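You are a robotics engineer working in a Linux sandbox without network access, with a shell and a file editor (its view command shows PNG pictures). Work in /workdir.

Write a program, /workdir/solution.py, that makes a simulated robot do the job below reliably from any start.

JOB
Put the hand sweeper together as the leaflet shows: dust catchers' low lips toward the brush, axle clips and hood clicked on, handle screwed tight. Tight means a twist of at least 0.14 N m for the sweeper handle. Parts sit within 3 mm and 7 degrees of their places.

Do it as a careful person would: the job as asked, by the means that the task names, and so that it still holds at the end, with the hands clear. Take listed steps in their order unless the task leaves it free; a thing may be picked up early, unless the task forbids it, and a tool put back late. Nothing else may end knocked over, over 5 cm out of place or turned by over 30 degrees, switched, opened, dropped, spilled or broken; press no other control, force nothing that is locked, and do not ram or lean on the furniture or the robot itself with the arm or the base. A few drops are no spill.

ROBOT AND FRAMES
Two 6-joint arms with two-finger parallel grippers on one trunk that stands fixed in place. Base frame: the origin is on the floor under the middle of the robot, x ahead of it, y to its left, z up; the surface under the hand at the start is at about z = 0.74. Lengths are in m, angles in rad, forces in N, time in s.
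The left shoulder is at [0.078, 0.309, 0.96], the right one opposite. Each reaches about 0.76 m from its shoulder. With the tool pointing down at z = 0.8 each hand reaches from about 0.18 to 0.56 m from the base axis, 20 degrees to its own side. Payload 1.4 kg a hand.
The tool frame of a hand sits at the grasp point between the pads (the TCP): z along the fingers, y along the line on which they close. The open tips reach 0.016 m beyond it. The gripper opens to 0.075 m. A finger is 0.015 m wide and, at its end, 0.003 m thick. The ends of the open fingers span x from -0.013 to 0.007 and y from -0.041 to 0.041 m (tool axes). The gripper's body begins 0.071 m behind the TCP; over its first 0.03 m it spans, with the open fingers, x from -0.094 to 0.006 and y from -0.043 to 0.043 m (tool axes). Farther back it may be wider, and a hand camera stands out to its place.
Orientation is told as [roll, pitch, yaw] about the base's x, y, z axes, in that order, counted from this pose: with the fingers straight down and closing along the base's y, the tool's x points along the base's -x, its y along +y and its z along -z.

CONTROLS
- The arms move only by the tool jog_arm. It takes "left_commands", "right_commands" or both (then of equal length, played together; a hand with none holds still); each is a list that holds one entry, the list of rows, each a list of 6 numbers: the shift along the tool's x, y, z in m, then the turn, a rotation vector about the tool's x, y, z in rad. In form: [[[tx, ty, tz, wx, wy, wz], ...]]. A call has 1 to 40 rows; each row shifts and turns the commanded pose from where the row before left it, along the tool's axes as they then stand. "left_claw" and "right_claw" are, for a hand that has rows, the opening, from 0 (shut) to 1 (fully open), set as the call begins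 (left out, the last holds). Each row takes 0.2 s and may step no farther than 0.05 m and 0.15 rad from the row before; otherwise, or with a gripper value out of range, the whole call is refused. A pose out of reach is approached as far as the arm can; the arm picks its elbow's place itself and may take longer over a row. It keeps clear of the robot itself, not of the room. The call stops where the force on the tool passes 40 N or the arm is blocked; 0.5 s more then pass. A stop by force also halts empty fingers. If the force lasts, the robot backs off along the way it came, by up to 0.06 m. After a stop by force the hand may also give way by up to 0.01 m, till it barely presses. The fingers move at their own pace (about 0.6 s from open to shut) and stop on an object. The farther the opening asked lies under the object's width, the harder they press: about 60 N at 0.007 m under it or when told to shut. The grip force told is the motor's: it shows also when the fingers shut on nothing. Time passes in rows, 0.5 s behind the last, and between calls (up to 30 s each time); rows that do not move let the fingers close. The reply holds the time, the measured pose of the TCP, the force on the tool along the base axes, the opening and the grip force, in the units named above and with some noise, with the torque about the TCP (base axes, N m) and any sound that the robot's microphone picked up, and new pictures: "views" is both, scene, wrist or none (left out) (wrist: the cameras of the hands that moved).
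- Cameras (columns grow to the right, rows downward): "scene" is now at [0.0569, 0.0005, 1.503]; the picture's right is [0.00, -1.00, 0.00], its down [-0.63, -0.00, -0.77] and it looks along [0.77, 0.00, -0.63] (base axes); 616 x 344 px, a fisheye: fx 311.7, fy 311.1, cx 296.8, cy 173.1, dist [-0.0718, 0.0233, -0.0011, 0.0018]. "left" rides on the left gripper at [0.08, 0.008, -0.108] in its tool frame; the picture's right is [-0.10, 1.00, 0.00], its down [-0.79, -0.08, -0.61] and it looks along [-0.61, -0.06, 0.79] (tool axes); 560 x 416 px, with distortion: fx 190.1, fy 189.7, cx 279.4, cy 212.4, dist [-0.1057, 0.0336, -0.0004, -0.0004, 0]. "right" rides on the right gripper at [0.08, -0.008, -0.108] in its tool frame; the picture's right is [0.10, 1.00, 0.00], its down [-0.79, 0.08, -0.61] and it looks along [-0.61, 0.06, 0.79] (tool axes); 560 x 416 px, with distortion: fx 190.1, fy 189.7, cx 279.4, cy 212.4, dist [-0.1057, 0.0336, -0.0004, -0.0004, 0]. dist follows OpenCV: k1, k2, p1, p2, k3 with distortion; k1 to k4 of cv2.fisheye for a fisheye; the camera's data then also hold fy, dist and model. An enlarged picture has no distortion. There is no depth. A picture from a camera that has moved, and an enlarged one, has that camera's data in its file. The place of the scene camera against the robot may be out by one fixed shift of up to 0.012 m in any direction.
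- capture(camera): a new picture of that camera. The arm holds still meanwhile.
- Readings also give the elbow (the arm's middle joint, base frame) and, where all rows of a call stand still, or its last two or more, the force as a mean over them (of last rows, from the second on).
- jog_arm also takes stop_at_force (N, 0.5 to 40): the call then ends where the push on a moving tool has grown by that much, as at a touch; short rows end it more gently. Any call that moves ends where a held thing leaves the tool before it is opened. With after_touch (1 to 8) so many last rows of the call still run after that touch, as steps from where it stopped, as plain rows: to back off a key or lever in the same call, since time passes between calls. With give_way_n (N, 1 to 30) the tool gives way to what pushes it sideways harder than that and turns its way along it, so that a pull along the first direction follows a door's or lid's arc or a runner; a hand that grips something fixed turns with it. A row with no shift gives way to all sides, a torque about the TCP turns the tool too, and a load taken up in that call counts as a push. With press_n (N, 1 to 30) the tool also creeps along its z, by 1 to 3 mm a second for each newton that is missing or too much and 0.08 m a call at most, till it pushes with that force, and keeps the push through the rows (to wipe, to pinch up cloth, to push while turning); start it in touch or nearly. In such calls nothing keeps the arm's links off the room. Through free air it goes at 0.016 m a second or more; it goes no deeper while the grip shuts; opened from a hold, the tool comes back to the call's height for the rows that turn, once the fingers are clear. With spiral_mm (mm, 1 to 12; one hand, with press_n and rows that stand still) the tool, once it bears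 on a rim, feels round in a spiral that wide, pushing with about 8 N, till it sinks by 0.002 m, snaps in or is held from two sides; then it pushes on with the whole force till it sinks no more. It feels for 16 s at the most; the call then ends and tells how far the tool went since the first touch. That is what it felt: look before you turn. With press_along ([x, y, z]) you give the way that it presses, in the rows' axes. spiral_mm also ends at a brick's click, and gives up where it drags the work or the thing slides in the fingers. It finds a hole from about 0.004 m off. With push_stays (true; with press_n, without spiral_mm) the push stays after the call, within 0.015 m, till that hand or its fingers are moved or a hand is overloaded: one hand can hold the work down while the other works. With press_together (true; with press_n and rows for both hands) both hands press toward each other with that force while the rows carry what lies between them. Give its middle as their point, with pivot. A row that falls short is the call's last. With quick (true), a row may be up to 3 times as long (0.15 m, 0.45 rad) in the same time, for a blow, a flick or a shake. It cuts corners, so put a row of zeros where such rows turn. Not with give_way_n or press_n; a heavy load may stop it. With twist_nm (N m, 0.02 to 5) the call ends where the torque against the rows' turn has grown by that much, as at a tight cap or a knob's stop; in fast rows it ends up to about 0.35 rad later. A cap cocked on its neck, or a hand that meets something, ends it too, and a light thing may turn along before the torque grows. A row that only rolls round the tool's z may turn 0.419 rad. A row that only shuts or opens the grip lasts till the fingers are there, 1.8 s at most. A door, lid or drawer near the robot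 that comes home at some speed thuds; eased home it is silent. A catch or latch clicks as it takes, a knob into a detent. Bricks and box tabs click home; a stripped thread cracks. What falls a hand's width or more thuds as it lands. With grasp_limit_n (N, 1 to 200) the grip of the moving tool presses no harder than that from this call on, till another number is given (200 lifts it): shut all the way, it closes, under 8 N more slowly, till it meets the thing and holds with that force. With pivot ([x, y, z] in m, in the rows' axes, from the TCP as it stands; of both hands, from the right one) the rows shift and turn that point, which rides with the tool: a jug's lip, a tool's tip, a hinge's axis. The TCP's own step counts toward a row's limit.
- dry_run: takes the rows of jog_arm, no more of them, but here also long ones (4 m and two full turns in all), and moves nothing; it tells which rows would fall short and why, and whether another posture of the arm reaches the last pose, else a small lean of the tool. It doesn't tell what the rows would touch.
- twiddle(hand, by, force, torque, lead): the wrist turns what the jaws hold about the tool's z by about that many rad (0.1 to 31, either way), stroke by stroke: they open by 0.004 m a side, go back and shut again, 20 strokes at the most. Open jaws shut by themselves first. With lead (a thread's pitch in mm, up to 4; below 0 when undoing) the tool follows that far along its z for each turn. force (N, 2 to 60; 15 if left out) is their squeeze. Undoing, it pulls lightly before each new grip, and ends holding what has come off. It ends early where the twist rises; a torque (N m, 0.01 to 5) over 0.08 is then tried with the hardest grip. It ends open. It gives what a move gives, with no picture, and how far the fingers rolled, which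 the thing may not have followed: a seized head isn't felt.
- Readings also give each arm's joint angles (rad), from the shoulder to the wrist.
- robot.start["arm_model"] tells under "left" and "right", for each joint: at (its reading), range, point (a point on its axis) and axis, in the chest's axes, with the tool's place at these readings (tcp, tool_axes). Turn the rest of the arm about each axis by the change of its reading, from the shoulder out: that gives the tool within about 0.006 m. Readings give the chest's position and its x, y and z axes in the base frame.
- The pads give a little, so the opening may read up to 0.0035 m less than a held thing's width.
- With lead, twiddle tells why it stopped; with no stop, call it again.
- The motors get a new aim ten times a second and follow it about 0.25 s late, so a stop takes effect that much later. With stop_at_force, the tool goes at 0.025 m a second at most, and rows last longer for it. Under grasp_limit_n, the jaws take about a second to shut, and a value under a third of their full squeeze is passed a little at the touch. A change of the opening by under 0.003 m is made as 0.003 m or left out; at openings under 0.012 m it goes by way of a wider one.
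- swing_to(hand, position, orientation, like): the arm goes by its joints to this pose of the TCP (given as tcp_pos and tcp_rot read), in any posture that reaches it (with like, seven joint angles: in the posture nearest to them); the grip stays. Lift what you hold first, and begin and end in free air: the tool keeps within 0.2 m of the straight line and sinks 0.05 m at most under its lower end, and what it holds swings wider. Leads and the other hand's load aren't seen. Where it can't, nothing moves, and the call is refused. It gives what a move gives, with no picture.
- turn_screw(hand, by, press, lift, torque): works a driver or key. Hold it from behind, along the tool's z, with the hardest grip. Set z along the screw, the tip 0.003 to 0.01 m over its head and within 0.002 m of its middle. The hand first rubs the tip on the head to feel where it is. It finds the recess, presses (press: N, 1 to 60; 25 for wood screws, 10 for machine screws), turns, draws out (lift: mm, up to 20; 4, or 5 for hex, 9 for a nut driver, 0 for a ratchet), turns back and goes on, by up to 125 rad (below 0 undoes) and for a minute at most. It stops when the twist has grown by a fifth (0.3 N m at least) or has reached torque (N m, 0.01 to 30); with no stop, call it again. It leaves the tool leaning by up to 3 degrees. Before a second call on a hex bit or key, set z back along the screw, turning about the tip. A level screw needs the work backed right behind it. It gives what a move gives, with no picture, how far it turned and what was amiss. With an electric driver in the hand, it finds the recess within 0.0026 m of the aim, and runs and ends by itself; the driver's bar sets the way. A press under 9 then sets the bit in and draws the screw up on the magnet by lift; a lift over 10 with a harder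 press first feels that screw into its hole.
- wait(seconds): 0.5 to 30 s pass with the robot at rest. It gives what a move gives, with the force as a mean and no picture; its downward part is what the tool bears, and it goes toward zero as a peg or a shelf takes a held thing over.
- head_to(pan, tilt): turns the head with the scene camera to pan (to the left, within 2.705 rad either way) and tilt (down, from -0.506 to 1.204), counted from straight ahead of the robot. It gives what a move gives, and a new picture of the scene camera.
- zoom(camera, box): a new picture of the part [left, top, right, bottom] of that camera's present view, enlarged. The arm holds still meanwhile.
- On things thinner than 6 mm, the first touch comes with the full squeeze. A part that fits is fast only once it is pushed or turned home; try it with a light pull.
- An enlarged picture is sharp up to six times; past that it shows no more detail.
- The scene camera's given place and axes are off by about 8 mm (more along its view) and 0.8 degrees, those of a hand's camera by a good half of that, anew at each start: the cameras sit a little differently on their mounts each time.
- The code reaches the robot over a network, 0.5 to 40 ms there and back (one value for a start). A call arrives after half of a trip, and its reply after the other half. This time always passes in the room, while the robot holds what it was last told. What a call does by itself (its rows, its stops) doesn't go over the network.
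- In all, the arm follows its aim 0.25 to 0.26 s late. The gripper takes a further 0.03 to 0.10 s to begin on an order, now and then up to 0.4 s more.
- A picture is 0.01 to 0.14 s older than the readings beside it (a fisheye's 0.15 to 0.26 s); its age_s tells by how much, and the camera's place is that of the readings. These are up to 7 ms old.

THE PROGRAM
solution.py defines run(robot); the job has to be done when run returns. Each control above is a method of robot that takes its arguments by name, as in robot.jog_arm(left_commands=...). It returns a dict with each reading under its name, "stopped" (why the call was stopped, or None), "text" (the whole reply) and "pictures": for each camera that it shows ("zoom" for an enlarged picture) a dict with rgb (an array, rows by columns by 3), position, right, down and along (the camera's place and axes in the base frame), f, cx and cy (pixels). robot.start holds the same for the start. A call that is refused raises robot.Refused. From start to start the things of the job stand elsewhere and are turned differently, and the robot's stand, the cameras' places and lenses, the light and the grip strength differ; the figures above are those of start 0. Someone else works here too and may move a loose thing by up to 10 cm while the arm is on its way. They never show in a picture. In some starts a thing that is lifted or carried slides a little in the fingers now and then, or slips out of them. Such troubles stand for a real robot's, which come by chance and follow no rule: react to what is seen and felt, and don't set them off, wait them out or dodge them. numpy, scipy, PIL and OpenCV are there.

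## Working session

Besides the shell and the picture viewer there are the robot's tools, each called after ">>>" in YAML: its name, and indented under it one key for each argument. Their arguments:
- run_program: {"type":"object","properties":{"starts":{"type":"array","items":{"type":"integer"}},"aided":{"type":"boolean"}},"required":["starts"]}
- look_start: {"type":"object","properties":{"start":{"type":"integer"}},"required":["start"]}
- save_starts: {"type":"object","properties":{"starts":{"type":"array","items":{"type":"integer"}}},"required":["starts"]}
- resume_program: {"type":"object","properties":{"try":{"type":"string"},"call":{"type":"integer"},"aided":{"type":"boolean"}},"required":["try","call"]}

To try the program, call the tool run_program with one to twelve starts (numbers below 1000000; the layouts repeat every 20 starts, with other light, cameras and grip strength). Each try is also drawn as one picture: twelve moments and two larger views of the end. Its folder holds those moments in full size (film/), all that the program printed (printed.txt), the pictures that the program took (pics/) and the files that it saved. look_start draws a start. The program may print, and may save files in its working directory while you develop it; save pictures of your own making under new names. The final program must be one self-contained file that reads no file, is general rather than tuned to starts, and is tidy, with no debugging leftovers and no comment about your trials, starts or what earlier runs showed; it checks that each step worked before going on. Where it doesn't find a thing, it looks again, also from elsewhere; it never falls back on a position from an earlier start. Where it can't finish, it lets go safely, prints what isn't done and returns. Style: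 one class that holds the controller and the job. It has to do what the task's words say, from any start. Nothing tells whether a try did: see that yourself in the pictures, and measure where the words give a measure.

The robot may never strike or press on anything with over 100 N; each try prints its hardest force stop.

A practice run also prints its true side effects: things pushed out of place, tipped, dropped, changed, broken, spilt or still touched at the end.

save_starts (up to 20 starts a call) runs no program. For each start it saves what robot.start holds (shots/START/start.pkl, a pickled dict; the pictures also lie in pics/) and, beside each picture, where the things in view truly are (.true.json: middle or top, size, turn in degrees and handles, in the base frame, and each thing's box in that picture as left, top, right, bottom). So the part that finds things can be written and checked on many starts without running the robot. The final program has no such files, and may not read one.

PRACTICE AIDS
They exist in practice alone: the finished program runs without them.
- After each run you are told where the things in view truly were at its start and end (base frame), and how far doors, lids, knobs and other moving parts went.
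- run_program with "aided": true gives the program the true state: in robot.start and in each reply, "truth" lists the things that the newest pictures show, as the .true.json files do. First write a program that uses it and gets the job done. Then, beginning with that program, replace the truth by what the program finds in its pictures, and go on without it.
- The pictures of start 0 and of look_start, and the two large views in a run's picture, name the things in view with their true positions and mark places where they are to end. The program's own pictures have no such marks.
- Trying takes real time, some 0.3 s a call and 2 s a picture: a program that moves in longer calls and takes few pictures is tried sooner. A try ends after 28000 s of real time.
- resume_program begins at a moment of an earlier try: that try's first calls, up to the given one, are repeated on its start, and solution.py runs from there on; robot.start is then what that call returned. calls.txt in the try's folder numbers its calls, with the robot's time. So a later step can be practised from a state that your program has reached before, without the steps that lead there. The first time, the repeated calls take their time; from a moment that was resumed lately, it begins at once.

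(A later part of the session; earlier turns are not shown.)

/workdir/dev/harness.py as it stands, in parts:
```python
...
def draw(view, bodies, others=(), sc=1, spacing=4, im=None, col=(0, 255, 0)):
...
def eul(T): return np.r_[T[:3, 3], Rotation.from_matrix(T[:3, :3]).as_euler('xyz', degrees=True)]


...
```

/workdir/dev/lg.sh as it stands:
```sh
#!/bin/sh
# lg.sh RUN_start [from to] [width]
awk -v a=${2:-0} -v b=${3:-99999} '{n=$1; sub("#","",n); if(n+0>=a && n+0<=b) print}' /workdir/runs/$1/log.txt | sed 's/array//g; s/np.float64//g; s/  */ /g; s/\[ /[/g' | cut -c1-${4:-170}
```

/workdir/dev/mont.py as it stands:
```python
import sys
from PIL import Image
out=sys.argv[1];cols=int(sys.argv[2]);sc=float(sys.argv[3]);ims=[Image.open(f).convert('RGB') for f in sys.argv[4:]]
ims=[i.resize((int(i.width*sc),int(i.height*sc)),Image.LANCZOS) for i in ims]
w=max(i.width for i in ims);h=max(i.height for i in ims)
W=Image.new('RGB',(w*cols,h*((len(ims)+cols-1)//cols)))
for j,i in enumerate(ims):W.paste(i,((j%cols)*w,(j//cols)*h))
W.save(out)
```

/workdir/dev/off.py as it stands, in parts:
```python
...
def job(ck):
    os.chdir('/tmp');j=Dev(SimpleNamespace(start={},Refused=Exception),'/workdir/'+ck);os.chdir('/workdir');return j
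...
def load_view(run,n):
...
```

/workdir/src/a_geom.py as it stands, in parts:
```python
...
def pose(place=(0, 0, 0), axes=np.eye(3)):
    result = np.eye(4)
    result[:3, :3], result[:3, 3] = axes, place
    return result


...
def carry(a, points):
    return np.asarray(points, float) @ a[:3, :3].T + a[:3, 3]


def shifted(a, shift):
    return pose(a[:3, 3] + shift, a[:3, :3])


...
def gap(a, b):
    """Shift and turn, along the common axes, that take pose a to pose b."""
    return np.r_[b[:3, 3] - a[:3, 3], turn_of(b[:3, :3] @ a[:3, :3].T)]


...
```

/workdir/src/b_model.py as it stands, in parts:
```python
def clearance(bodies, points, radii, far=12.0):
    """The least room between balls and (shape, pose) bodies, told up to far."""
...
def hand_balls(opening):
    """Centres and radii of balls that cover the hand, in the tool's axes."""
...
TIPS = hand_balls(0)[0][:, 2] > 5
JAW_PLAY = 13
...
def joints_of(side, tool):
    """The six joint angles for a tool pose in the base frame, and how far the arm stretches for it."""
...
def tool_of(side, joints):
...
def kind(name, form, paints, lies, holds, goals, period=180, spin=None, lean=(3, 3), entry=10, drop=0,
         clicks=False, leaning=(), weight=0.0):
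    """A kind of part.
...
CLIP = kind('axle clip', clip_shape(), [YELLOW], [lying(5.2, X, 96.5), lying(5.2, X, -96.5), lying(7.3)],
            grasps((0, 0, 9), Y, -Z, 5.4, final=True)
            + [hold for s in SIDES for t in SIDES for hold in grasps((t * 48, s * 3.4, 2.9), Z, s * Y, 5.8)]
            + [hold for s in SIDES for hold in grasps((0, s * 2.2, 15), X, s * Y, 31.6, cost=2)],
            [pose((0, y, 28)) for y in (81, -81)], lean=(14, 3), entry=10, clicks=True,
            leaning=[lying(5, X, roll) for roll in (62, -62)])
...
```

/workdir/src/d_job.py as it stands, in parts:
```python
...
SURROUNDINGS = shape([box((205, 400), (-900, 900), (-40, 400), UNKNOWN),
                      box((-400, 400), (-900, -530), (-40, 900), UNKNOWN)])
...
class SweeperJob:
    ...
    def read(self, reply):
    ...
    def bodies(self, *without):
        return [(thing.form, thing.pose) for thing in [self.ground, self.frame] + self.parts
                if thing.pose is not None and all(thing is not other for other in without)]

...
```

```bash
cd /workdir && grep -h "plan axle\|PICK.*axle" runs/028_start9/log.txt runs/028_start7/log.txt| sed 's/array//g;s/  */ /g' | cut -c1-150; cat > dev/why.py <<'E'
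def why(j,part,place,pairs,top=8):
    rows=[];bodies=j.bodies(part)+[(SURROUNDINGS,pose())]
    for arm,hold in pairs:
        tool=place@hold.tool
        strain=max(j.strain(arm,shifted(tool,up*Z)) for up in (0,30))
        down=(place[:3,:3]@hold.way)[2]
        if down>-0.3:continue
        c,r=hand_balls(round(hold.width+JAW_PLAY))
        room=clearance(bodies,carry(tool,c[~TIPS]),r[~TIPS],8);tips=clearance(bodies,carry(tool,c[TIPS])+3*Z,r[TIPS],8)
        q,st=joints_of(arm.side,j.board@tool)
        rows.append((max(strain-5,0)+max(1.5-room,0)+max(1.8-tips,0),arm.side[0],[i for i,h in enumerate(part.kind.holds) if h is hold],hold.width,'strain',round(strain,1),'room',round(room,1),'tips',round(tips,1),'st',round(st),q.round(1)))
    for r in sorted(rows,key=lambda r:r[0])[:top]:print('  ',*r[1:])
E
cat > /tmp/a.py <<'E'
exec(open('/workdir/dev/off.py').read());exec(open('/workdir/dev/why.py').read())
for ck in ('028_start1/ck/131','028_start2/ck/135','028_start8/ck/136'):
    j=job(f'runs/{ck}.pkl');print(ck)
    for p in j.parts:
        if p.kind is CLIP and p.pose is not None:
            print(eul(p.pose));why(j,p,p.pose,[(a,h) for a in j.arms for h in CLIP.holds],4)
    print('goal');why(j,p,j.frame.pose@CLIP.goals[0],[(a,h) for a in j.arms for h in CLIP.holds if h.final],12)
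E
sed -i 's/ck\/131/ck\/126/;s/ck\/135/ck\/130/;s/ck\/136/ck\/131/' /tmp/a.py;python3 /tmp/a.py| sed 's/  */ /g'
```

```text
#142 t183 plan axle clip (11.4, 'right', 'pass', ([ -50.14, -147.69, 116.85, 31.72, 15.46, 113.88])) cpu 0.1
#142 t183 plan axle clip None cpu 2.2
#142 t183 PICK right axle clip [ 134.7 -218.94 5.2 96.42 0.03 56.87] tool [ 7.4 -29.77 53.18]
#152 t203 plan axle clip (9.0, 'right', 'pass', ([ -55.31, -152.65, 117.55, 31.63, 15.68, 112.85])) cpu 0.0
#167 t232 plan axle clip (0.4, 'left', 'put', ([ 40.17, 81.06, 27.95, -0.05, 0.02, 179.9 ])) cpu 0.0
#186 t254 plan axle clip (2.2, 'right', 'put', ([ 39.9 , -80.93, 27.82, 0.06, -0.02, -0.08])) cpu 0.0
#186 t254 PICK right axle clip [ 35.79 -245.44 7.3 -0.03 0.01 90. ] tool [ -0.03 -39.99 90.02]
#195 t270 plan axle clip (1.0, 'right', 'put', ([ 39.9 , -80.93, 27.82, 0.06, -0.02, -0.08])) cpu 0.0
#137 t183 plan axle clip (11.0, 'right', 'pass', ([ -60.83, -103.09, 114.62, 64.57, -2.86, 166.26])) cpu 0.1
#137 t183 plan axle clip None cpu 2.2
#137 t183 PICK right axle clip [ 102.97 -259.04 5.22 96.5 -0.06 136.38] tool [ 0.08 -33.5 46.34]
#146 t202 plan axle clip (8.0, 'right', 'pass', ([ -58.86, -103.69, 115.02, 61.65, -1.08, 166.08])) cpu 0.0
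#161 t226 plan axle clip (0.0, 'left', 'put', ([ 40.3 , 81.07, 28.04, -0.05, 0.02, 179.85])) cpu 0.0
#187 t252 plan axle clip (1.3, 'right', 'put', ([ 39.96, -80.89, 27.9 , 0.05, 0. , -0.11])) cpu 0.0
#187 t252 PICK right axle clip [ 35.76 -245.45 7.3 -0.02 0.02 90.02] tool [ -0.02 -29.98 90.03]
#196 t269 plan axle clip (1.1, 'right', 'put', ([ 39.96, -80.89, 27.9 , 0.05, 0. , -0.11])) cpu 0.0
028_start1/ck/126
goal
 l [2] 5.4 strain 3.3 room 8 tips 8 st 484 [-0.1 1.1 0.7 1.4 -0. 0.1]
 l [3] 5.4 strain 0 room 8 tips 8 st 442 [-0.1 0.8 1.1 1. 0. 0.2]
 l [4] 5.4 strain 0 room 8 tips 8 st 399 [-0.2 0.7 1.4 0.7 0.1 0.2]
 l [5] 5.4 strain 0 room 8 tips 8 st 355 [-0.2 0.6 1.6 0.4 0.1 0.2]
 l [6] 5.4 strain 0 room 8 tips 8 st 313 [-0.2 0.5 1.8 0.1 0.1 0.2]
 l [7] 5.4 strain 0 room 8 tips 8 st 282 [-0.2 0.5 2. -0.2 0.2 0.1]
 l [1] 5.4 strain 9.8 room 8 tips 8 st 524 [-0.1 1.3 0.2 1.8 -0. 0.1]
 r [7] 5.4 strain 18.3 room 8 tips 8 st 577 [ 1. 1.4 0.2 1. -0.7 -0.8]
 r [6] 5.4 strain 21.8 room 8 tips 8 st 597 [ 1. 1.4 0.2 1.1 -0.5 -0.8]
 r [8] 5.4 strain 22.7 room 6.7 tips 8 st 603 [ 1. 1.4 0.2 1.4 -0.3 2.2]
 r [5] 5.4 strain 26.4 room 8 tips 8 st 624 [ 0.9 1.3 0.2 1.2 -0.4 -0.8]
 r [9] 5.4 strain 26.9 room 8 tips 8 st 627 [ 1. 1.3 0.2 1.5 -0.1 2.2]
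028_start2/ck/130
goal
 l [3] 5.4 strain 2.3 room 8 tips 8 st 477 [-0.1 1. 0.8 1.2 0. 0.1]
 l [4] 5.4 strain 0 room 8 tips 8 st 434 [-0.1 0.8 1.1 0.8 0. 0.1]
 l [5] 5.4 strain 0 room 8 tips 8 st 390 [-0.2 0.7 1.4 0.5 0.1 0.1]
 l [6] 5.4 strain 0 room 8 tips 8 st 348 [-0.2 0.6 1.7 0.2 0.1 0.1]
 l [7] 5.4 strain 0 room 8 tips 8 st 317 [-0.2 0.6 1.8 -0.1 0.1 0.1]
 l [2] 5.4 strain 9.1 room 8 tips 8 st 519 [-0.1 1.3 0.2 1.6 -0. 0.1]
 l [1] 5.4 strain 15.7 room 8 tips 8 st 559 [-0.1 1.3 0.2 1.8 -0. 0.1]
 r [7] 5.4 strain 21.9 room 8 tips 8 st 598 [ 0.9 1.4 0.2 1. -0.6 -0.7]
 r [6] 5.4 strain 25.6 room 8 tips 8 st 619 [ 0.9 1.4 0.2 1.1 -0.5 -0.8]
 r [8] 5.4 strain 26.4 room 6.7 tips 8 st 625 [ 0.9 1.4 0.2 1.3 -0.3 2.2]
 r [5] 5.4 strain 30.3 room 8 tips 8 st 648 [ 0.9 1.3 0.2 1.2 -0.4 -0.8]
 r [9] 5.4 strain 30.9 room 8 tips 8 st 651 [ 0.9 1.3 0.2 1.5 -0.1 2.2]
028_start8/ck/131
goal
 l [3] 5.4 strain 0 room 8 tips 8 st 458 [-0.2 0.9 1. 1.1 0. 0.2]
 l [4] 5.4 strain 0 room 8 tips 8 st 415 [-0.2 0.8 1.3 0.8 0.1 0.2]
 l [5] 5.4 strain 0 room 8 tips 8 st 371 [-0.2 0.6 1.5 0.5 0.1 0.2]
 l [6] 5.4 strain 0 room 8 tips 8 st 329 [-0.2 0.6 1.8 0.1 0.1 0.1]
 l [7] 5.4 strain 0 room 8 tips 8 st 298 [-0.2 0.5 1.9 -0.1 0.1 0.1]
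 l [2] 5.4 strain 6.0 room 8 tips 8 st 500 [-0.2 1.2 0.5 1.5 -0. 0.1]
 l [1] 5.4 strain 12.5 room 8 tips 8 st 540 [-0.1 1.3 0.2 1.8 -0. 0.1]
 r [7] 5.4 strain 18.6 room 8 tips 8 st 578 [ 1. 1.4 0.2 1. -0.7 -0.8]
 r [6] 5.4 strain 22.1 room 8 tips 8 st 599 [ 0.9 1.4 0.2 1.1 -0.5 -0.8]
 r [8] 5.4 strain 23.0 room 6.7 tips 8 st 604 [ 1. 1.4 0.2 1.3 -0.3 2.2]
 r [5] 5.4 strain 26.7 room 8 tips 8 st 626 [ 0.9 1.3 0.2 1.2 -0.4 -0.8]
 r [9] 5.4 strain 27.2 room 8 tips 8 st 629 [ 0.9 1.3 0.2 1.5 -0.1 2.2]
```

```bash
cd /workdir && cat > /tmp/a.py <<'E'
exec(open('/workdir/dev/off.py').read());exec(open('/workdir/dev/why.py').read())
for ck in ('028_start2/ck/130','028_start8/ck/131'):
    j=job(f'runs/{ck}.pkl');j0=job('runs/'+ck.split('/')[0]+'/ck/9.pkl');print(ck,eul(j.board),np.degrees(j.right.offsets))
    for p,p0 in zip(j.parts,j0.parts):
        if p.kind is CLIP:p.pose=p0.pose
    for p in j.parts:
        if p.kind is CLIP:
            print(eul(p.pose));why(j,p,p.pose,[(a,h) for a in j.arms for h in CLIP.holds],5)
E
python3 /tmp/a.py| sed 's/  */ /g'; python3 dev/mont.py /tmp/m.jpg 2 1 runs/028_start2/ov/0005.jpg runs/028_start8/ov/0005.jpg
```

```text
028_start2/ck/130 [504.91 152.24 750.53 -0.09 0.32 0.56] [0. 0. 0. 0. 0. 0.]
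[ 149.75 -237.69 5.23 -96.49 -0.02 102.21]
 r [84] 31.6 strain 10.5 room 7.2 tips 3.7 st 530 [ 0.4 1.4 0.2 1.1 -0.1 -0.1]
 r [85] 31.6 strain 3.4 room -5.6 tips 3.9 st 488 [ 0.4 1.2 0.7 0.7 -0.1 -0.1]
 l [30] 5.8 strain 13.7 room -1.3 tips 3.2 st 550 [-0.4 1.4 0.2 1. -0.5 -0.8]
 l [29] 5.8 strain 18.2 room 8 tips 3.2 st 576 [-0.5 1.4 0.2 1.1 -0.3 -0.8]
 r [22] 5.8 strain 18.7 room 4.7 tips 3.2 st 579 [0.3 1.4 0.2 1.3 0.7 1.5]
[ 51.77 -216.19 5.12 -57.71 0.39 65.55]
 r [39] 5.8 strain 3.2 room 1.8 tips 0.8 st 488 [0.1 1.2 0.7 1.1 1. 0.7]
 r [87] 31.6 strain 8.5 room 8 tips 7.5 st 516 [ 0.5 1.3 0.2 1.4 -0.2 -0.9]
 l [11] 5.4 strain 0 room -2.3 tips -0.1 st 381 [-0.7 1. 1.5 -0.4 0.1 -1.4]
 r [40] 5.8 strain 9.7 room 2.1 tips 0.8 st 521 [ 0.1 1.5 0.2 1.8 0.6 -2.1]
 l [12] 5.4 strain 0 room -2.6 tips 0.1 st 371 [-0.7 1. 1.5 -0.4 -0.1 -1.4]
028_start8/ck/131 [484.24 140.42 747.05 -0.02 -0.01 -0.5 ] [0. 0. 0. 0. 0. 0.]
[ 136.47 -112.56 5.2 96.44 -0.03 82.08]
 l [102] 31.6 strain 8.9 room -0.2 tips 4.6 st 521 [-0.5 1.4 0.2 1. 0.2 0.3]
 r [78] 5.8 strain 14.7 room 8 tips 3.1 st 556 [0.3 1.4 0.2 1.2 0.7 1. ]
 r [64] 5.8 strain 15.5 room 8 tips 3.1 st 561 [ 0.3 1.4 0.2 1.4 0.4 -2.1]
 r [102] 31.6 strain 15.6 room -0.2 tips 4.6 st 561 [ 0.6 1.4 0.2 1.1 -0.4 -0.6]
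 r [77] 5.8 strain 18.6 room 5.5 tips 3.1 st 578 [0.4 1.4 0.2 1.3 0.5 1. ]
[ 97.65 -275.51 5.74 -54.84 -0.22 135.23]
 r [87] 31.6 strain 7.4 room 8 tips 8 st 510 [0.3 1.3 0.3 1.3 0.1 0.5]
 r [13] 5.4 strain 0 room 0.5 tips 0.1 st 304 [ 0.2 0.9 1.9 -0.6 -0.1 -1.3]
 r [12] 5.4 strain 0 room 0.1 tips -0.1 st 319 [ 0.2 0.9 1.8 -0.5 0.2 -1.2]
 r [11] 5.4 strain 0 room -0.1 tips -0.5 st 340 [ 0.1 0.9 1.7 -0.4 0.4 -1.2]
 r [3] 5.4 strain 6.4 room -0.7 tips -1.7 st 333 [ 0.1 0.8 1.7 -0.2 0.7 2. ]
```

View /tmp/m.jpg

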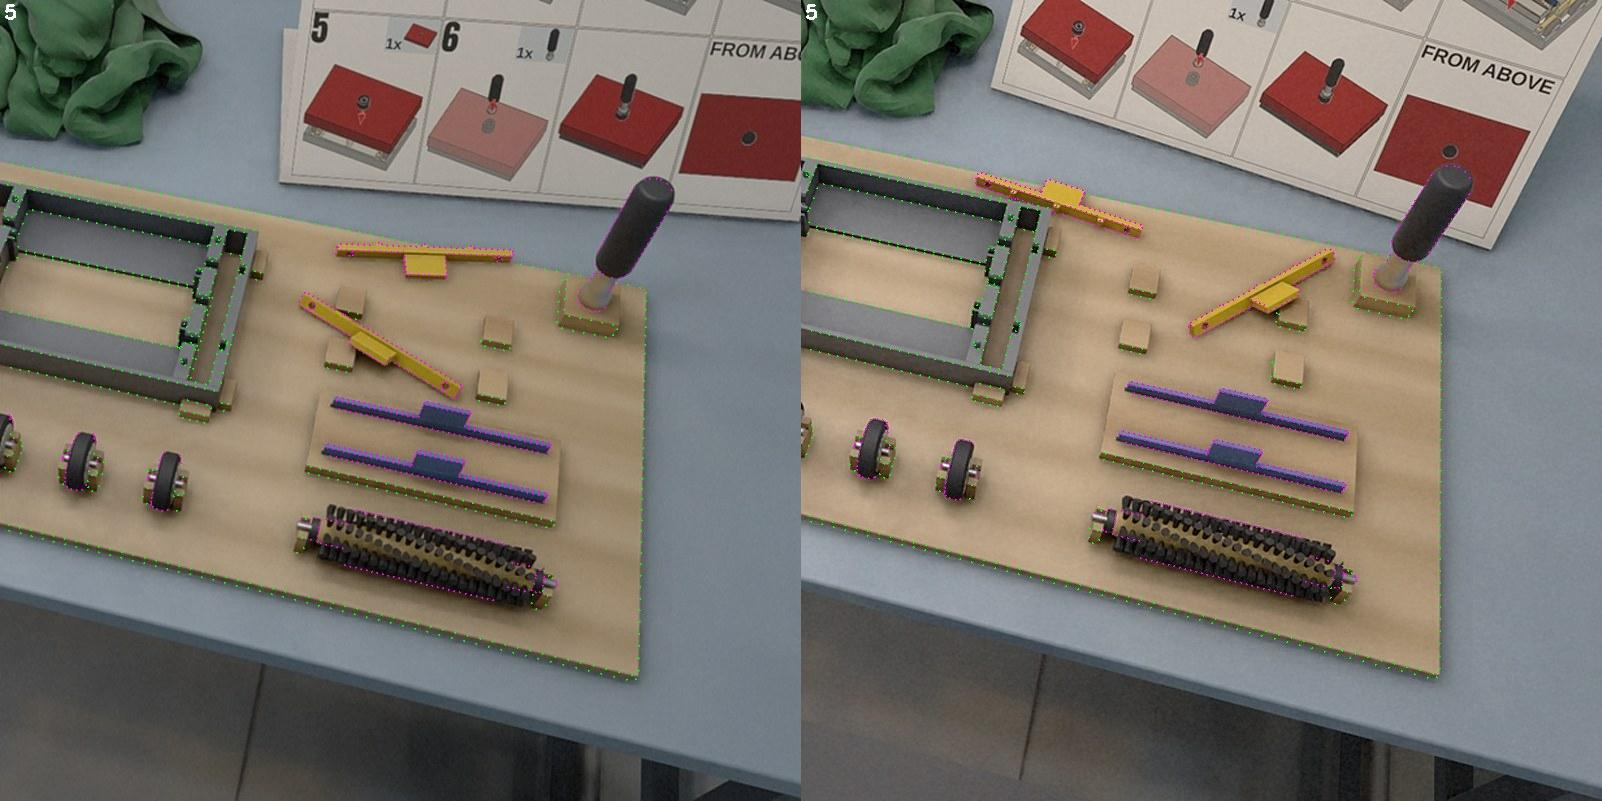

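```bash
cd /workdir && dev/lg.sh 028_start6 310 370 150 | grep -v "look\|frame \[4\|frame \[3"; cat > dev/tr2.py <<'E'
exec(open('/workdir/dev/off.py').read())
tr=pickle.load(open(f'/workdir/runs/{sys.argv[1]}/trace.pkl','rb'))
for t in tr:
    if int(sys.argv[2])<=t[0]<=int(sys.argv[3]):
        G=tool_of(t[1],t[3]);g=gap(G,tool_of(t[1],t[4]))
        print(t[0],t[1][0],t[2],'goal',(G[:3,3]-[0,0,749]).round(1),'miss',g[:3].round(1),'lead',(t[5]*1e3).round(),'F',t[8].round())
E
python3 dev/tr2.py 028_start6 322 340 | sed 's/  */ /g'
```

```text
#310 t459 LET GO at [-50.55 0.35 4.16 0.37 0.02 0.06] F [1.1 0.1 3.5]
#314 t462 seat dust catcher [(0.89, 412), (0.9, 411)]
#314 t462 == checkpoint dust catcher
#314 t462 plan brush comb (2.0, 'left', 'put', ([64.85, -0.12, 16. , 0.05, -0.03, -0.07])) cpu 0.1
#314 t462 plan brush comb (3.5, 'left', 'put', ([64.85, -0.12, 16. , 0.05, -0.03, -0.07])) cpu 0.1
#314 t462 PICK left brush comb [-55.1 -265.4 2. 0. 0. 0. ] tool [0. -40. 0.]
#316 t466 refit brush comb [(0.99, 253)] [-55.13 -265.4 2.01 0. 0.02 0.01] by [-0.03 -0. 0.01 0. 0.02 0.01]
#316 t466 find brush comb [(0.99, 253)] [-55.13 -265.4 2.01 0. 0.02 0.01]
#318 t468 refit brush comb [(1.0, 258)] [-55.12 -265.4 2.02 0.01 0.02 0.02] by [0.01 0. 0.02 0.01 0. 0.01]
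#319 t470 GRIP miss [-0.22 -1.62 -0.79 0.1 0.12 0.02]
#322 t473 load [(0.84, 203)] in frame [-95.34 -264.73 29.42 0.32 1.43 0.11] by [-0.56 -0.07 -0.1 -0.1 1.61 -0.1 ] op 31.0
#322 t473 plan brush comb (1.0, 'left', 'put', ([64.85, -0.12, 16. , 0.05, -0.03, -0.07])) cpu 0.0
#324 t478 load [(0.62, 215)] in frame [23.81 0.46 54.85 0.03 0.73 0.33] by [-0.63 -0.06 -0.31 -0.38 0.66 0.44] op 31.0
#327 t481 load [(0.64, 214)] in frame [24.49 0.01 43.09 -0.24 -0.03 0.03] by [0.03 -0.04 -0.06 -0.02 0.01 -0.05] op 31.0
#332 t489 JIGGLE brush comb [27.56 -0.47 30.64 -0.38 -0.47 0.34] -> [28.8 -1.27 30.53 -0.52 -0.63 0.29] F [-2.5 0.6 -0.8]
#332 t489 CAUGHT brush comb
#336 t492 load [(0.62, 215)] in frame [24.81 0.25 43.51 -0.07 0.1 -0.05] by [0.07 0. -0.01 0.01 0.01 -0.07] op 31.0
#341 t500 JIGGLE brush comb [28.12 -0.75 30.72 -0.18 -0.48 0.02] -> [29.23 -1.28 30.51 -0.38 -0.87 0.07] F [-1.8 -0.2 -0.5]
#341 t500 CAUGHT brush comb
#344 t502 load [(0.62, 215)] in frame [25.86 0.02 44.12 0.09 0.28 0.09] by [-0.09 0.02 0.04 0.02 0.08 0.04] op 31.0
#349 t510 JIGGLE brush comb [29.79 -1.12 30.87 -0.17 -0.69 0.02] -> [30.24 -1.5 30.79 -0.37 -0.9 0.14] F [-2.5 1.1 -0.7]
#349 t510 CAUGHT brush comb
#352 t513 load [(0.65, 215)] in frame [26.77 -1.13 46.5 -0.24 -0.43 0.14] by [-0.03 0. -0.01 0.01 0.07 0.05] op 31.0
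#356 t519 JIGGLE brush comb [25.93 -0.55 30.81 -0.25 -0.84 -0.05] -> [26.06 -0.68 30.65 -0.25 -0.73 -0.02] F [-2.3 1.9 0.2]
#356 t519 CAUGHT brush comb
#360 t523 load [(0.65, 215)] in frame [24.16 1.96 44.62 0.71 0.01 -0.19] by [-0.18 0.03 0.06 0.04 0.18 0.02] op 31.0
#366 t532 JIGGLE brush comb [29.3 0.79 20.14 0.17 -1.32 0.28] -> [29.49 1. 17.54 0.26 -1.15 0.38] F [-4. 0.9 0.7]
#366 t532 LET GO at [29.49 1. 17.54 0.26 -1.15 0.38] F [-4. 0.9 0.7]
#370 t536 find brush comb [(0.92, 180), (0.72, 156), (0.94, 179), (0.72, 155)] [69.81 0.84 10.15 -0.35 -5.25 -1.1 ]
#370 t536 seat brush comb [(0.92, 180), (0.72, 156), (0.94, 179), (0.72, 155)]
#370 t536 SETBACK the brush comb does not sit in its place
#370 t536 == checkpoint recover
323 l 19 goal [534.2 150.6 82.8] miss [-0. 0.2 1.2] lead [ 6. 15. 4. -7. -7. -5.] F [0. 0. 1.]
325 l 2 goal [534.5 150.4 72.9] miss [0.1 0.7 1.3] lead [-4. 16. 4. -9. 7. -6.] F [ 1. 1. -0.]
326 l 1 goal [534.5 150.4 72.9] miss [ 0.1 -0. -1. ] lead [ 1. 16. 4. -9. -6. 1.] F [-0. -0. 1.]
328 l 1 goal [534.5 150.4 72. ] miss [ 0.2 0.8 -1.6] lead [-4. 16. 4. -9. 7. -6.] F [-1. -0. 0.]
329 l 1 goal [534.5 150.4 71.9] miss [ 0.2 0.1 -2. ] lead [ 1. 16. 4. -9. -6. 7.] F [1. 0. 2.]
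330 l 4 goal [534.6 150.5 62. ] miss [0.4 0.1 0.7] lead [ 1. 16. 4. -9. -0. 1.] F [0. 0. 0.]
331 l 3 goal [534.4 150.6 54.9] miss [ 2.4 -0.7 4.5] lead [ 1. 16. 4. -9. -0. 1.] F [-0. 0. 3.]
332 l 10 goal [534.4 150.6 54.9] miss [ 3.5 -1.4 4.3] lead [ 3. 4. -13. 4. -2. -3.] F [-2. 1. -1.]
333 l 6 goal [534.5 150.6 82.9] miss [ 0.4 -0.1 0.5] lead [ 3. -13. -13. 8. -2. -3.] F [-0. 0. -1.]
334 l 2 goal [534.5 150.4 73. ] miss [ 1.8 -0.1 2.1] lead [-2. 16. 4. -9. 1. -6.] F [-1. 0. 2.]
335 l 1 goal [534.5 150.4 72.9] miss [ 0.2 0.3 -0.3] lead [ 1. 16. 4. -9. -6. 1.] F [-0. 0. 1.]
337 l 1 goal [534.4 150.4 72. ] miss [0.4 0.5 0.1] lead [ -4. 16. 4. -11. 5. -2.] F [-1. 2. 1.]
338 l 1 goal [534.4 150.4 72. ] miss [ 0.3 0.2 -0.3] lead [ 1. 16. 4. -11. -6. 1.] F [-0. 0. 1.]
339 l 4 goal [534.5 150.6 62. ] miss [ 0.5 -0.1 1.5] lead [ 1. 16. 4. -11. -0. 1.] F [-2. 1. 2.]
340 l 3 goal [534.2 150.8 55. ] miss [ 3.1 -1.2 4.5] lead [ 1. 16. 4. -11. -0. 1.] F [0. 1. 2.]
```

```bash
cd /workdir && python3 dev/tr2.py 028_start4 48 54 | sed 's/  */ /g'; cat > /tmp/a.py <<'E'
exec(open('/workdir/dev/off.py').read())
v=load_view('028_start6',336);print(v.size)
B=v.bodies
im=draw(v,B[:2],B[2:]+v.hidden_by,sc=2.6,spacing=5)
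im=draw(v,B[2:],B[:2]+v.hidden_by,sc=2.6,im=im,col=(255,0,255))
im=draw(v,v.hidden_by,B,sc=2.6,im=im,col=(255,255,0))
cv2.imwrite('/tmp/m.jpg',im)
E
python3 /tmp/a.py
```

```text
48 l 1 goal [471.9 241. 77.1] miss [-0.8 1. -1. ] lead [-9. 11. 8. -8. 6. 6.] F [-3. 1. -0.]
49 l 1 goal [471.9 241. 77.1] miss [-0.2 -0.2 -1.1] lead [-1. 11. 8. -8. -4. 0.] F [2. 0. 1.]
50 l 4 goal [471.9 240.8 67.1] miss [-0.2 0.3 0.5] lead [-1. 11. 8. -8. 0. 0.] F [-1. 0. 1.]
51 l 3 goal [472. 240.7 60.1] miss [0.4 0.4 0.9] lead [-1. 11. 8. -8. 0. 0.] F [-2. -0. 2.]
52 l 5 goal [472. 240.7 49.1] miss [ 1. 0.4 10.8] lead [-1. 11. 8. -8. 0. 0.] F [1. 0. 8.]
53 l 10 goal [472. 240.7 49.1] miss [ 0.9 -0.4 11. ] lead [ 5. 10. -10. 6. 0. -4.] F [-6. 0. 4.]
54 l 8 goal [471.9 240.8 88.1] miss [-1. -0.1 -2. ] lead [ 5. -11. -10. 6. 0. -4.] F [-0. 0. -2.]
[560 414]
```

View /tmp/m.jpg

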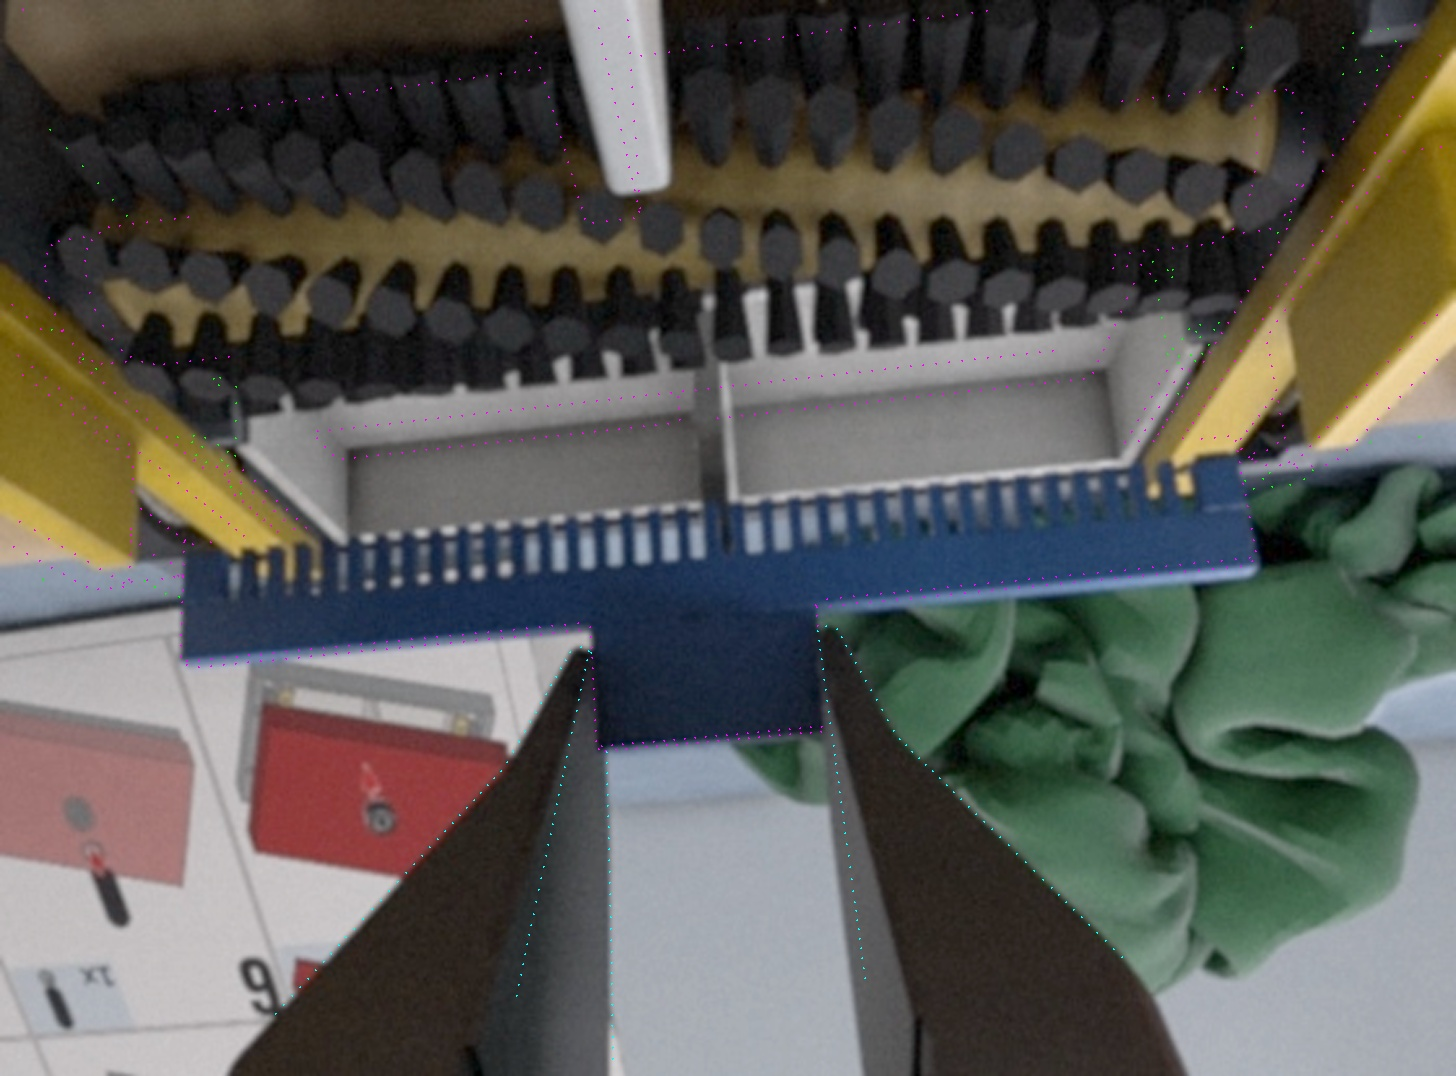

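```bash
cd /workdir && dev/lg.sh 028_start6 310 372 150 | grep  "look"; for s in 3 4 5 6 7 9 11; do echo == $s; grep -h " look" runs/028_start$s/log.txt | sed 's/  */ /g; s/\[ /[/g' | python3 -c "
import sys,re
for l in sys.stdin:
    f=eval(re.search(r'\[\(.*\)\]',l).group(0));s=[float(x) for x in l.split('surprise')[1].strip(' []\n').split()]
    if f[-1][0]<0.62 or f[-1][1]<100 or max(map(abs,s[:3]))>4: print(l.split()[0],l.split()[3][0],f,re.search(r'at (\[[^]]*\])',l).group(1),[round(x,1) for x in s[:3]])
"; done
```

```text
#314 t462 look left [(0.8, 656)] at [-16.24 0.54 73.91] surprise [0.27 0.44 0.24 0.06 0.07 0.03]
#316 t466 look left [(0.94, 453)] at [-63.86 -266.64 82.14] surprise [-1.24 1.86 -2.55 0.38 0.41 -0.23]
#318 t468 look left [(0.96, 416)] at [-63.89 -266.8 64.53] surprise [-0.72 0.14 -0.28 0.03 0.06 -0.02]
#322 t473 look left [(0.98, 366)] at [-63.68 -264.98 67.4 ] surprise [-0.35 0.23 -0.3 0.03 -0.03 -0.01]
#324 t478 look left [(0.57, 111), (0.44, 119)] at [55.49 0.08 93.22] surprise [-0.49 0.1 0.07 0.01 0.08 -0.02]
#327 t481 look left [(0.49, 101), (0.46, 101)] at [55.63 -0.12 81.42] surprise [-0.65 0.18 0.11 0.01 0.06 -0.01]
#336 t492 look left [(0.28, 136), (0.4, 92)] at [55.96 0. 81.86] surprise [-0.43 -0.02 -0.07 -0.01 0.01 -0.1 ]
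#344 t502 look left [(0.25, 116), (0.28, 117)] at [57.17 -0.35 82.45] surprise [-0.49 0.06 -0.01 -0. 0. -0.08]
#352 t513 look left [(0.21, 158), (0.45, 162)] at [57.58 -1.28 84.72] surprise [-0.68 -0.02 0.1 0.01 0. -0.06]
#360 t523 look left [(0.24, 156), (0.38, 100)] at [55.32 1.23 82.82] surprise [-0.32 0.18 0.03 0.02 0.06 0.05]
#370 t536 look left [(0.23, 76), (0.2, 52)] at [59.5 0.62 80.87] surprise [-0.48 0.35 0.21 0.03 0. 0.07]
== 3
#140 r [(0.91, 234)] [124.53 -273.03 143.47] [-9.9, -2.4, 0.1]
#213 r [(0.85, 504)] [32.26 -80.16 78.73] [-0.8, 0.9, -4.2]
#233 l [(0.97, 35)] [-122.14 272.7 89.28] [0.2, -0.1, 0.1]
#235 l [(0.97, 31)] [-124.66 271.04 67.73] [-0.0, -0.2, -0.0]
#239 l [(0.95, 21)] [-124.97 270.14 73.65] [0.0, 0.1, -0.3]
#261 l [(0.97, 69)] [-56.66 273.64 69.66] [-0.2, -0.4, -0.3]
#265 l [(0.97, 96)] [-57.1 274.08 74.5 ] [-0.4, 0.0, -0.9]
#340 l [(0.96, 92)] [66.14 273.54 79.76] [-1.0, -1.2, -1.3]
#360 r [(1.0, 25)] [103.79 -364.45 177.35] [-0.5, 0.0, -0.5]
#362 r [(0.9, 115)] [102.95 -363.61 92.46] [1.4, 1.3, 4.5]
#368 r [(1.0, 58)] [119.86 -365.98 101.16] [-0.9, -1.0, -1.6]
== 4
#11 l [(0.89, 458)] [-123.22 109.67 110.02] [-6.8, 18.9, 2.9]
#193 r [(0.6, 234)] [110.92 -272.99 41.28] [-1.1, 0.7, -1.2]
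#259 l [(0.59, 128), (0.59, 128)] [85.19 -0.19 86.82] [-1.1, -0.3, -0.4]
#280 l [(1.0, 43)] [-50.98 301.11 93.26] [-0.5, 0.5, 1.0]
#282 l [(1.0, 31)] [-55.27 300.92 70.06] [-0.6, -0.2, 0.1]
#286 l [(1.0, 26)] [-55. 302.02 72.99] [-0.5, -0.4, -0.1]
#319 l [(0.52, 110), (0.47, 105)] [56.84 0.42 80.13] [-0.9, 0.3, -0.4]
#327 l [(0.54, 178), (0.57, 176)] [59.23 -0. 75.07] [-0.9, -0.6, -1.2]
#381 l [(0.99, 97)] [68.02 276.01 108.53] [0.4, 0.0, 1.3]
#387 l [(0.89, 76)] [61.99 275.84 80.69] [-0.8, -0.3, -1.0]
#419 r [(0.77, 22)] [102.6 -366.2 178.56] [-0.7, 0.0, -0.0]
#425 r [(1.0, 40)] [121.4 -366.78 102.08] [-0.8, -0.8, -0.3]
#427 r [(0.62, 121)] [36.97 -2.66 171.94] [-1.0, -0.3, -4.2]
== 5
#11 l [(0.87, 443)] [-138.86 80.56 111.57] [-22.9, -11.6, 2.3]
#20 l [(0.78, 657)] [72.39 98.72 88.28] [-1.1, 4.7, -1.7]
#141 r [(0.87, 538)] [-79.17 -174.88 71.81] [0.1, -15.3, -2.9]
#225 l [(0.93, 77)] [-150.13 262.18 94.68] [-0.3, -0.9, 1.8]
#227 l [(0.93, 66)] [-149.03 262.64 71.41] [-0.6, -0.3, -0.4]
#231 l [(0.9, 82)] [-151.82 263.08 76.56] [-0.6, -0.1, -0.4]
#233 l [(0.6, 237)] [87.17 -0.17 96.14] [-0.4, 0.3, -1.6]
#253 l [(0.96, 88)] [-55.03 274.32 70.91] [-0.0, -0.6, -0.4]
#257 l [(0.96, 98)] [-58.42 273.91 73.4 ] [-0.1, -0.5, -1.1]
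#299 l [(0.49, 109), (0.5, 108)] [52.67 -0.24 81.34] [-0.6, 0.1, -0.8]
#342 l [(0.97, 99)] [67.28 275.56 81.43] [-0.5, 0.1, -0.2]
#346 l [(0.88, 80)] [63.51 274.9 78.21] [-1.1, -0.1, -1.2]
#368 r [(0.96, 23)] [103.44 -364.59 180.67] [-0.9, 0.2, -0.1]
#376 r [(1.0, 40)] [117.09 -366.23 105.22] [-0.8, -0.3, 0.3]
== 6
#11 l [(0.85, 473)] [-124.45 79.53 116.1 ] [-6.3, -10.1, 8.7]
#123 l [(0.6, 168), (0.61, 168)] [-122.95 -257.52 53.89] [-0.5, 0.4, -0.6]
#125 l [(0.92, 734)] [40.54 6.45 68.34] [2.3, -0.8, 4.5]
#157 r [(0.83, 460)] [22.19 -159.76 79.89] [20.6, -6.8, -2.0]
#243 l [(0.81, 21)] [-138.6 346.43 90.62] [0.3, -0.0, 0.5]
#245 l [(0.82, 22)] [-140.88 349.56 69.06] [0.1, 0.1, 0.4]
#249 l [(0.86, 22)] [-140.99 349.49 76.55] [-0.1, 0.1, 0.2]
#270 l [(0.61, 162)] [85.44 2.25 86.6 ] [0.2, 1.9, 0.0]
#295 l [(0.96, 85)] [-56.6 275.27 70.66] [0.2, 0.1, 0.6]
#324 l [(0.57, 111), (0.44, 119)] [55.49 0.08 93.22] [-0.5, 0.1, 0.1]
#327 l [(0.49, 101), (0.46, 101)] [55.63 -0.12 81.42] [-0.7, 0.2, 0.1]
#336 l [(0.28, 136), (0.4, 92)] [55.96 0. 81.86] [-0.4, -0.0, -0.1]
#344 l [(0.25, 116), (0.28, 117)] [57.17 -0.35 82.45] [-0.5, 0.1, -0.0]
#352 l [(0.21, 158), (0.45, 162)] [57.58 -1.28 84.72] [-0.7, -0.0, 0.1]
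#360 l [(0.24, 156), (0.38, 100)] [55.32 1.23 82.82] [-0.3, 0.2, 0.0]
#370 l [(0.23, 76), (0.2, 52)] [59.5 0.62 80.87] [-0.5, 0.3, 0.2]
#448 l [(0.88, 80)] [61.27 274.64 80.07] [-1.0, -0.9, -0.5]
#477 r [(0.96, 27)] [103.68 -365.59 179.57] [-0.7, 0.2, 0.2]
#485 r [(1.0, 41)] [119.81 -367.26 102.55] [-0.6, -0.9, -0.7]
== 7
#11 l [(0.84, 470)] [-108.66 105.69 102.2 ] [7.7, 16.2, -3.6]
#60 r [(0.92, 502)] [-135.24 -28.81 111.29] [-17.6, 3.2, 3.0]
#125 l [(0.9, 825)] [43.36 5.28 68.58] [2.9, 0.9, 4.3]
#224 l [(0.7, 24)] [-146.91 222.63 87.19] [-0.8, -1.1, -0.8]
#226 l [(0.84, 23)] [-150.52 220.29 63.92] [-0.3, -1.1, -0.9]
#230 l [(0.2, 12), (0.2, 12)] [-149.23 221.56 70.61] [-0.7, -0.1, -0.5]
#252 l [(0.92, 150)] [-50.37 276.61 94.36] [6.0, 1.4, 3.5]
#254 l [(0.97, 93)] [-58.05 275.31 68.51] [0.0, -0.2, -0.1]
#276 l [(0.95, 421)] [-70.11 -267.08 82.42] [-5.4, -0.2, -2.3]
#440 r [(0.94, 234)] [-22.68 -269.41 87.14] [3.7, -2.5, 5.3]
#452 r [(0.26, 78), (0.31, 68)] [50.6 -0.45 88.52] [-1.3, 0.4, -0.2]
#455 r [(0.45, 114), (0.31, 146)] [49.24 -2.15 71.42] [-0.4, -0.5, -0.1]
#470 r [(0.15, 93), (0.25, 166)] [50.27 -0.4 74.12] [-0.5, -0.1, 0.1]
#475 r [(0.46, 54), (0.22, 178)] [50.32 -0.66 72.86] [-0.4, -0.1, 0.1]
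#491 r [(0.27, 65), (0.43, 76)] [51.16 -1.24 71.23] [-0.7, -0.6, -0.1]
#504 r [(0.32, 103), (0.34, 105)] [47.56 -2.68 69.8 ] [-0.7, -0.5, -0.1]
#507 r [(0.36, 124), (0.44, 99)] [48.61 -1.95 69.93] [-0.2, -0.2, 0.0]
#518 r [(0.51, 174), (0.52, 177)] [50.04 2.26 75.26] [-2.7, -0.9, -0.6]
#521 r [(0.47, 185), (0.5, 174)] [51.12 -0.57 73.87] [0.5, -1.1, -0.6]
#523 r [(0.53, 166), (0.56, 167)] [50.9 0.08 73.28] [-0.2, -1.0, -0.4]
#531 r [(0.4, 213), (0.43, 179)] [50.23 -2.51 75.86] [-0.4, -0.2, 0.2]
== 9
#11 l [(0.92, 476)] [-115.39 96.33 105.53] [0.8, 7.2, -1.2]
#117 l [(0.89, 769)] [41.95 5.58 68.16] [1.9, 0.2, 5.9]
#145 r [(0.88, 382)] [98.05 -272.03 133.89] [-10.9, -2.1, -1.0]
#230 l [(0.94, 32)] [-147.03 319. 89.82] [0.3, -0.9, -0.5]
#232 l [(1.0, 31)] [-149.85 316.46 67.27] [0.5, -0.8, -0.7]
#236 l [(1.0, 32)] [-148.2 316.62 74.51] [0.5, -0.7, -0.6]
#270 l [(0.97, 56)] [-57.47 275.89 69.35] [-0.2, -0.4, -0.4]
#274 l [(0.98, 91)] [-59.19 276.19 74.76] [-0.4, -0.7, -1.1]
#297 l [(0.63, 153)] [60.26 1.22 95.63] [2.4, 0.5, 4.7]
#339 l [(0.67, 167)] [9.51 0.75 93.94] [2.2, -0.2, 4.5]
#415 l [(0.58, 170), (0.59, 171)] [2.12 -1.8 76.09] [-0.4, -0.2, -1.1]
== 11
#11 l [(0.91, 440)] [-141.29 103.16 109.65] [-25.4, 12.0, 2.8]
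#121 l [(0.91, 780)] [42.75 7.16 69.22] [3.1, 0.7, 5.5]
#136 r [(0.79, 563)] [31.98 -140.31 100.59] [6.4, -4.1, -4.1]
#208 l [(1.0, 19)] [-127.42 266.36 86.67] [-0.3, -0.5, -0.2]
#210 l [(0.94, 17)] [-127.4 268.73 66.74] [0.0, 0.0, -0.2]
#214 l [(0.9, 10)] [-125.46 268.53 72.88] [-0.3, -0.9, -0.1]
#251 l [(0.97, 65)] [-56.55 276.73 68.1 ] [-0.1, 0.2, -0.0]
#255 l [(0.95, 84)] [-55.66 276.99 74.2 ] [-0.6, 0.3, -0.6]
#279 r [(0.49, 58), (0.4, 237)] [56.34 0.11 90.71] [-0.8, -0.3, -0.8]
#286 r [(0.14, 78), (0.14, 115)] [53.96 -1.17 72.09] [-0.8, -0.3, -0.1]
#296 r [(0.49, 92), (0.33, 98)] [53.31 -0.36 74.89] [-0.8, -0.3, -0.2]
#310 r [(0.38, 94), (0.31, 92)] [55.28 -0.23 77.49] [-0.5, -0.1, 0.3]
#320 r [(0.43, 166), (0.57, 107)] [68.32 0.84 71.99] [13.2, 0.9, -1.2]
#359 r [(0.93, 457)] [-39.67 -265.79 80.35] [-14.8, 0.9, -1.9]
#371 r [(0.87, 217)] [0.48 0.06 91.92] [-6.4, -0.1, 1.6]
#394 l [(0.96, 46)] [70.3 343.83 102.82] [0.3, -1.4, 2.8]
#396 l [(0.98, 48)] [71.21 344.62 81.49] [-0.3, -0.3, 0.4]
#400 l [(0.95, 53)] [67.27 343.4 78.61] [-0.2, -0.5, -0.8]
#418 r [(0.93, 27)] [103.8 -364.27 170.82] [-0.8, 0.5, -0.0]
#424 r [(0.97, 39)] [121.59 -365.8 103.03] [-0.3, -0.2, -0.3]
#426 r [(0.55, 127), (0.51, 125)] [34.82 -0.13 171.8 ] [-2.1, 0.1, -1.3]
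#429 r [(0.61, 174)] [33.73 -0.14 162.73] [-2.4, 0.0, 0.8]
```

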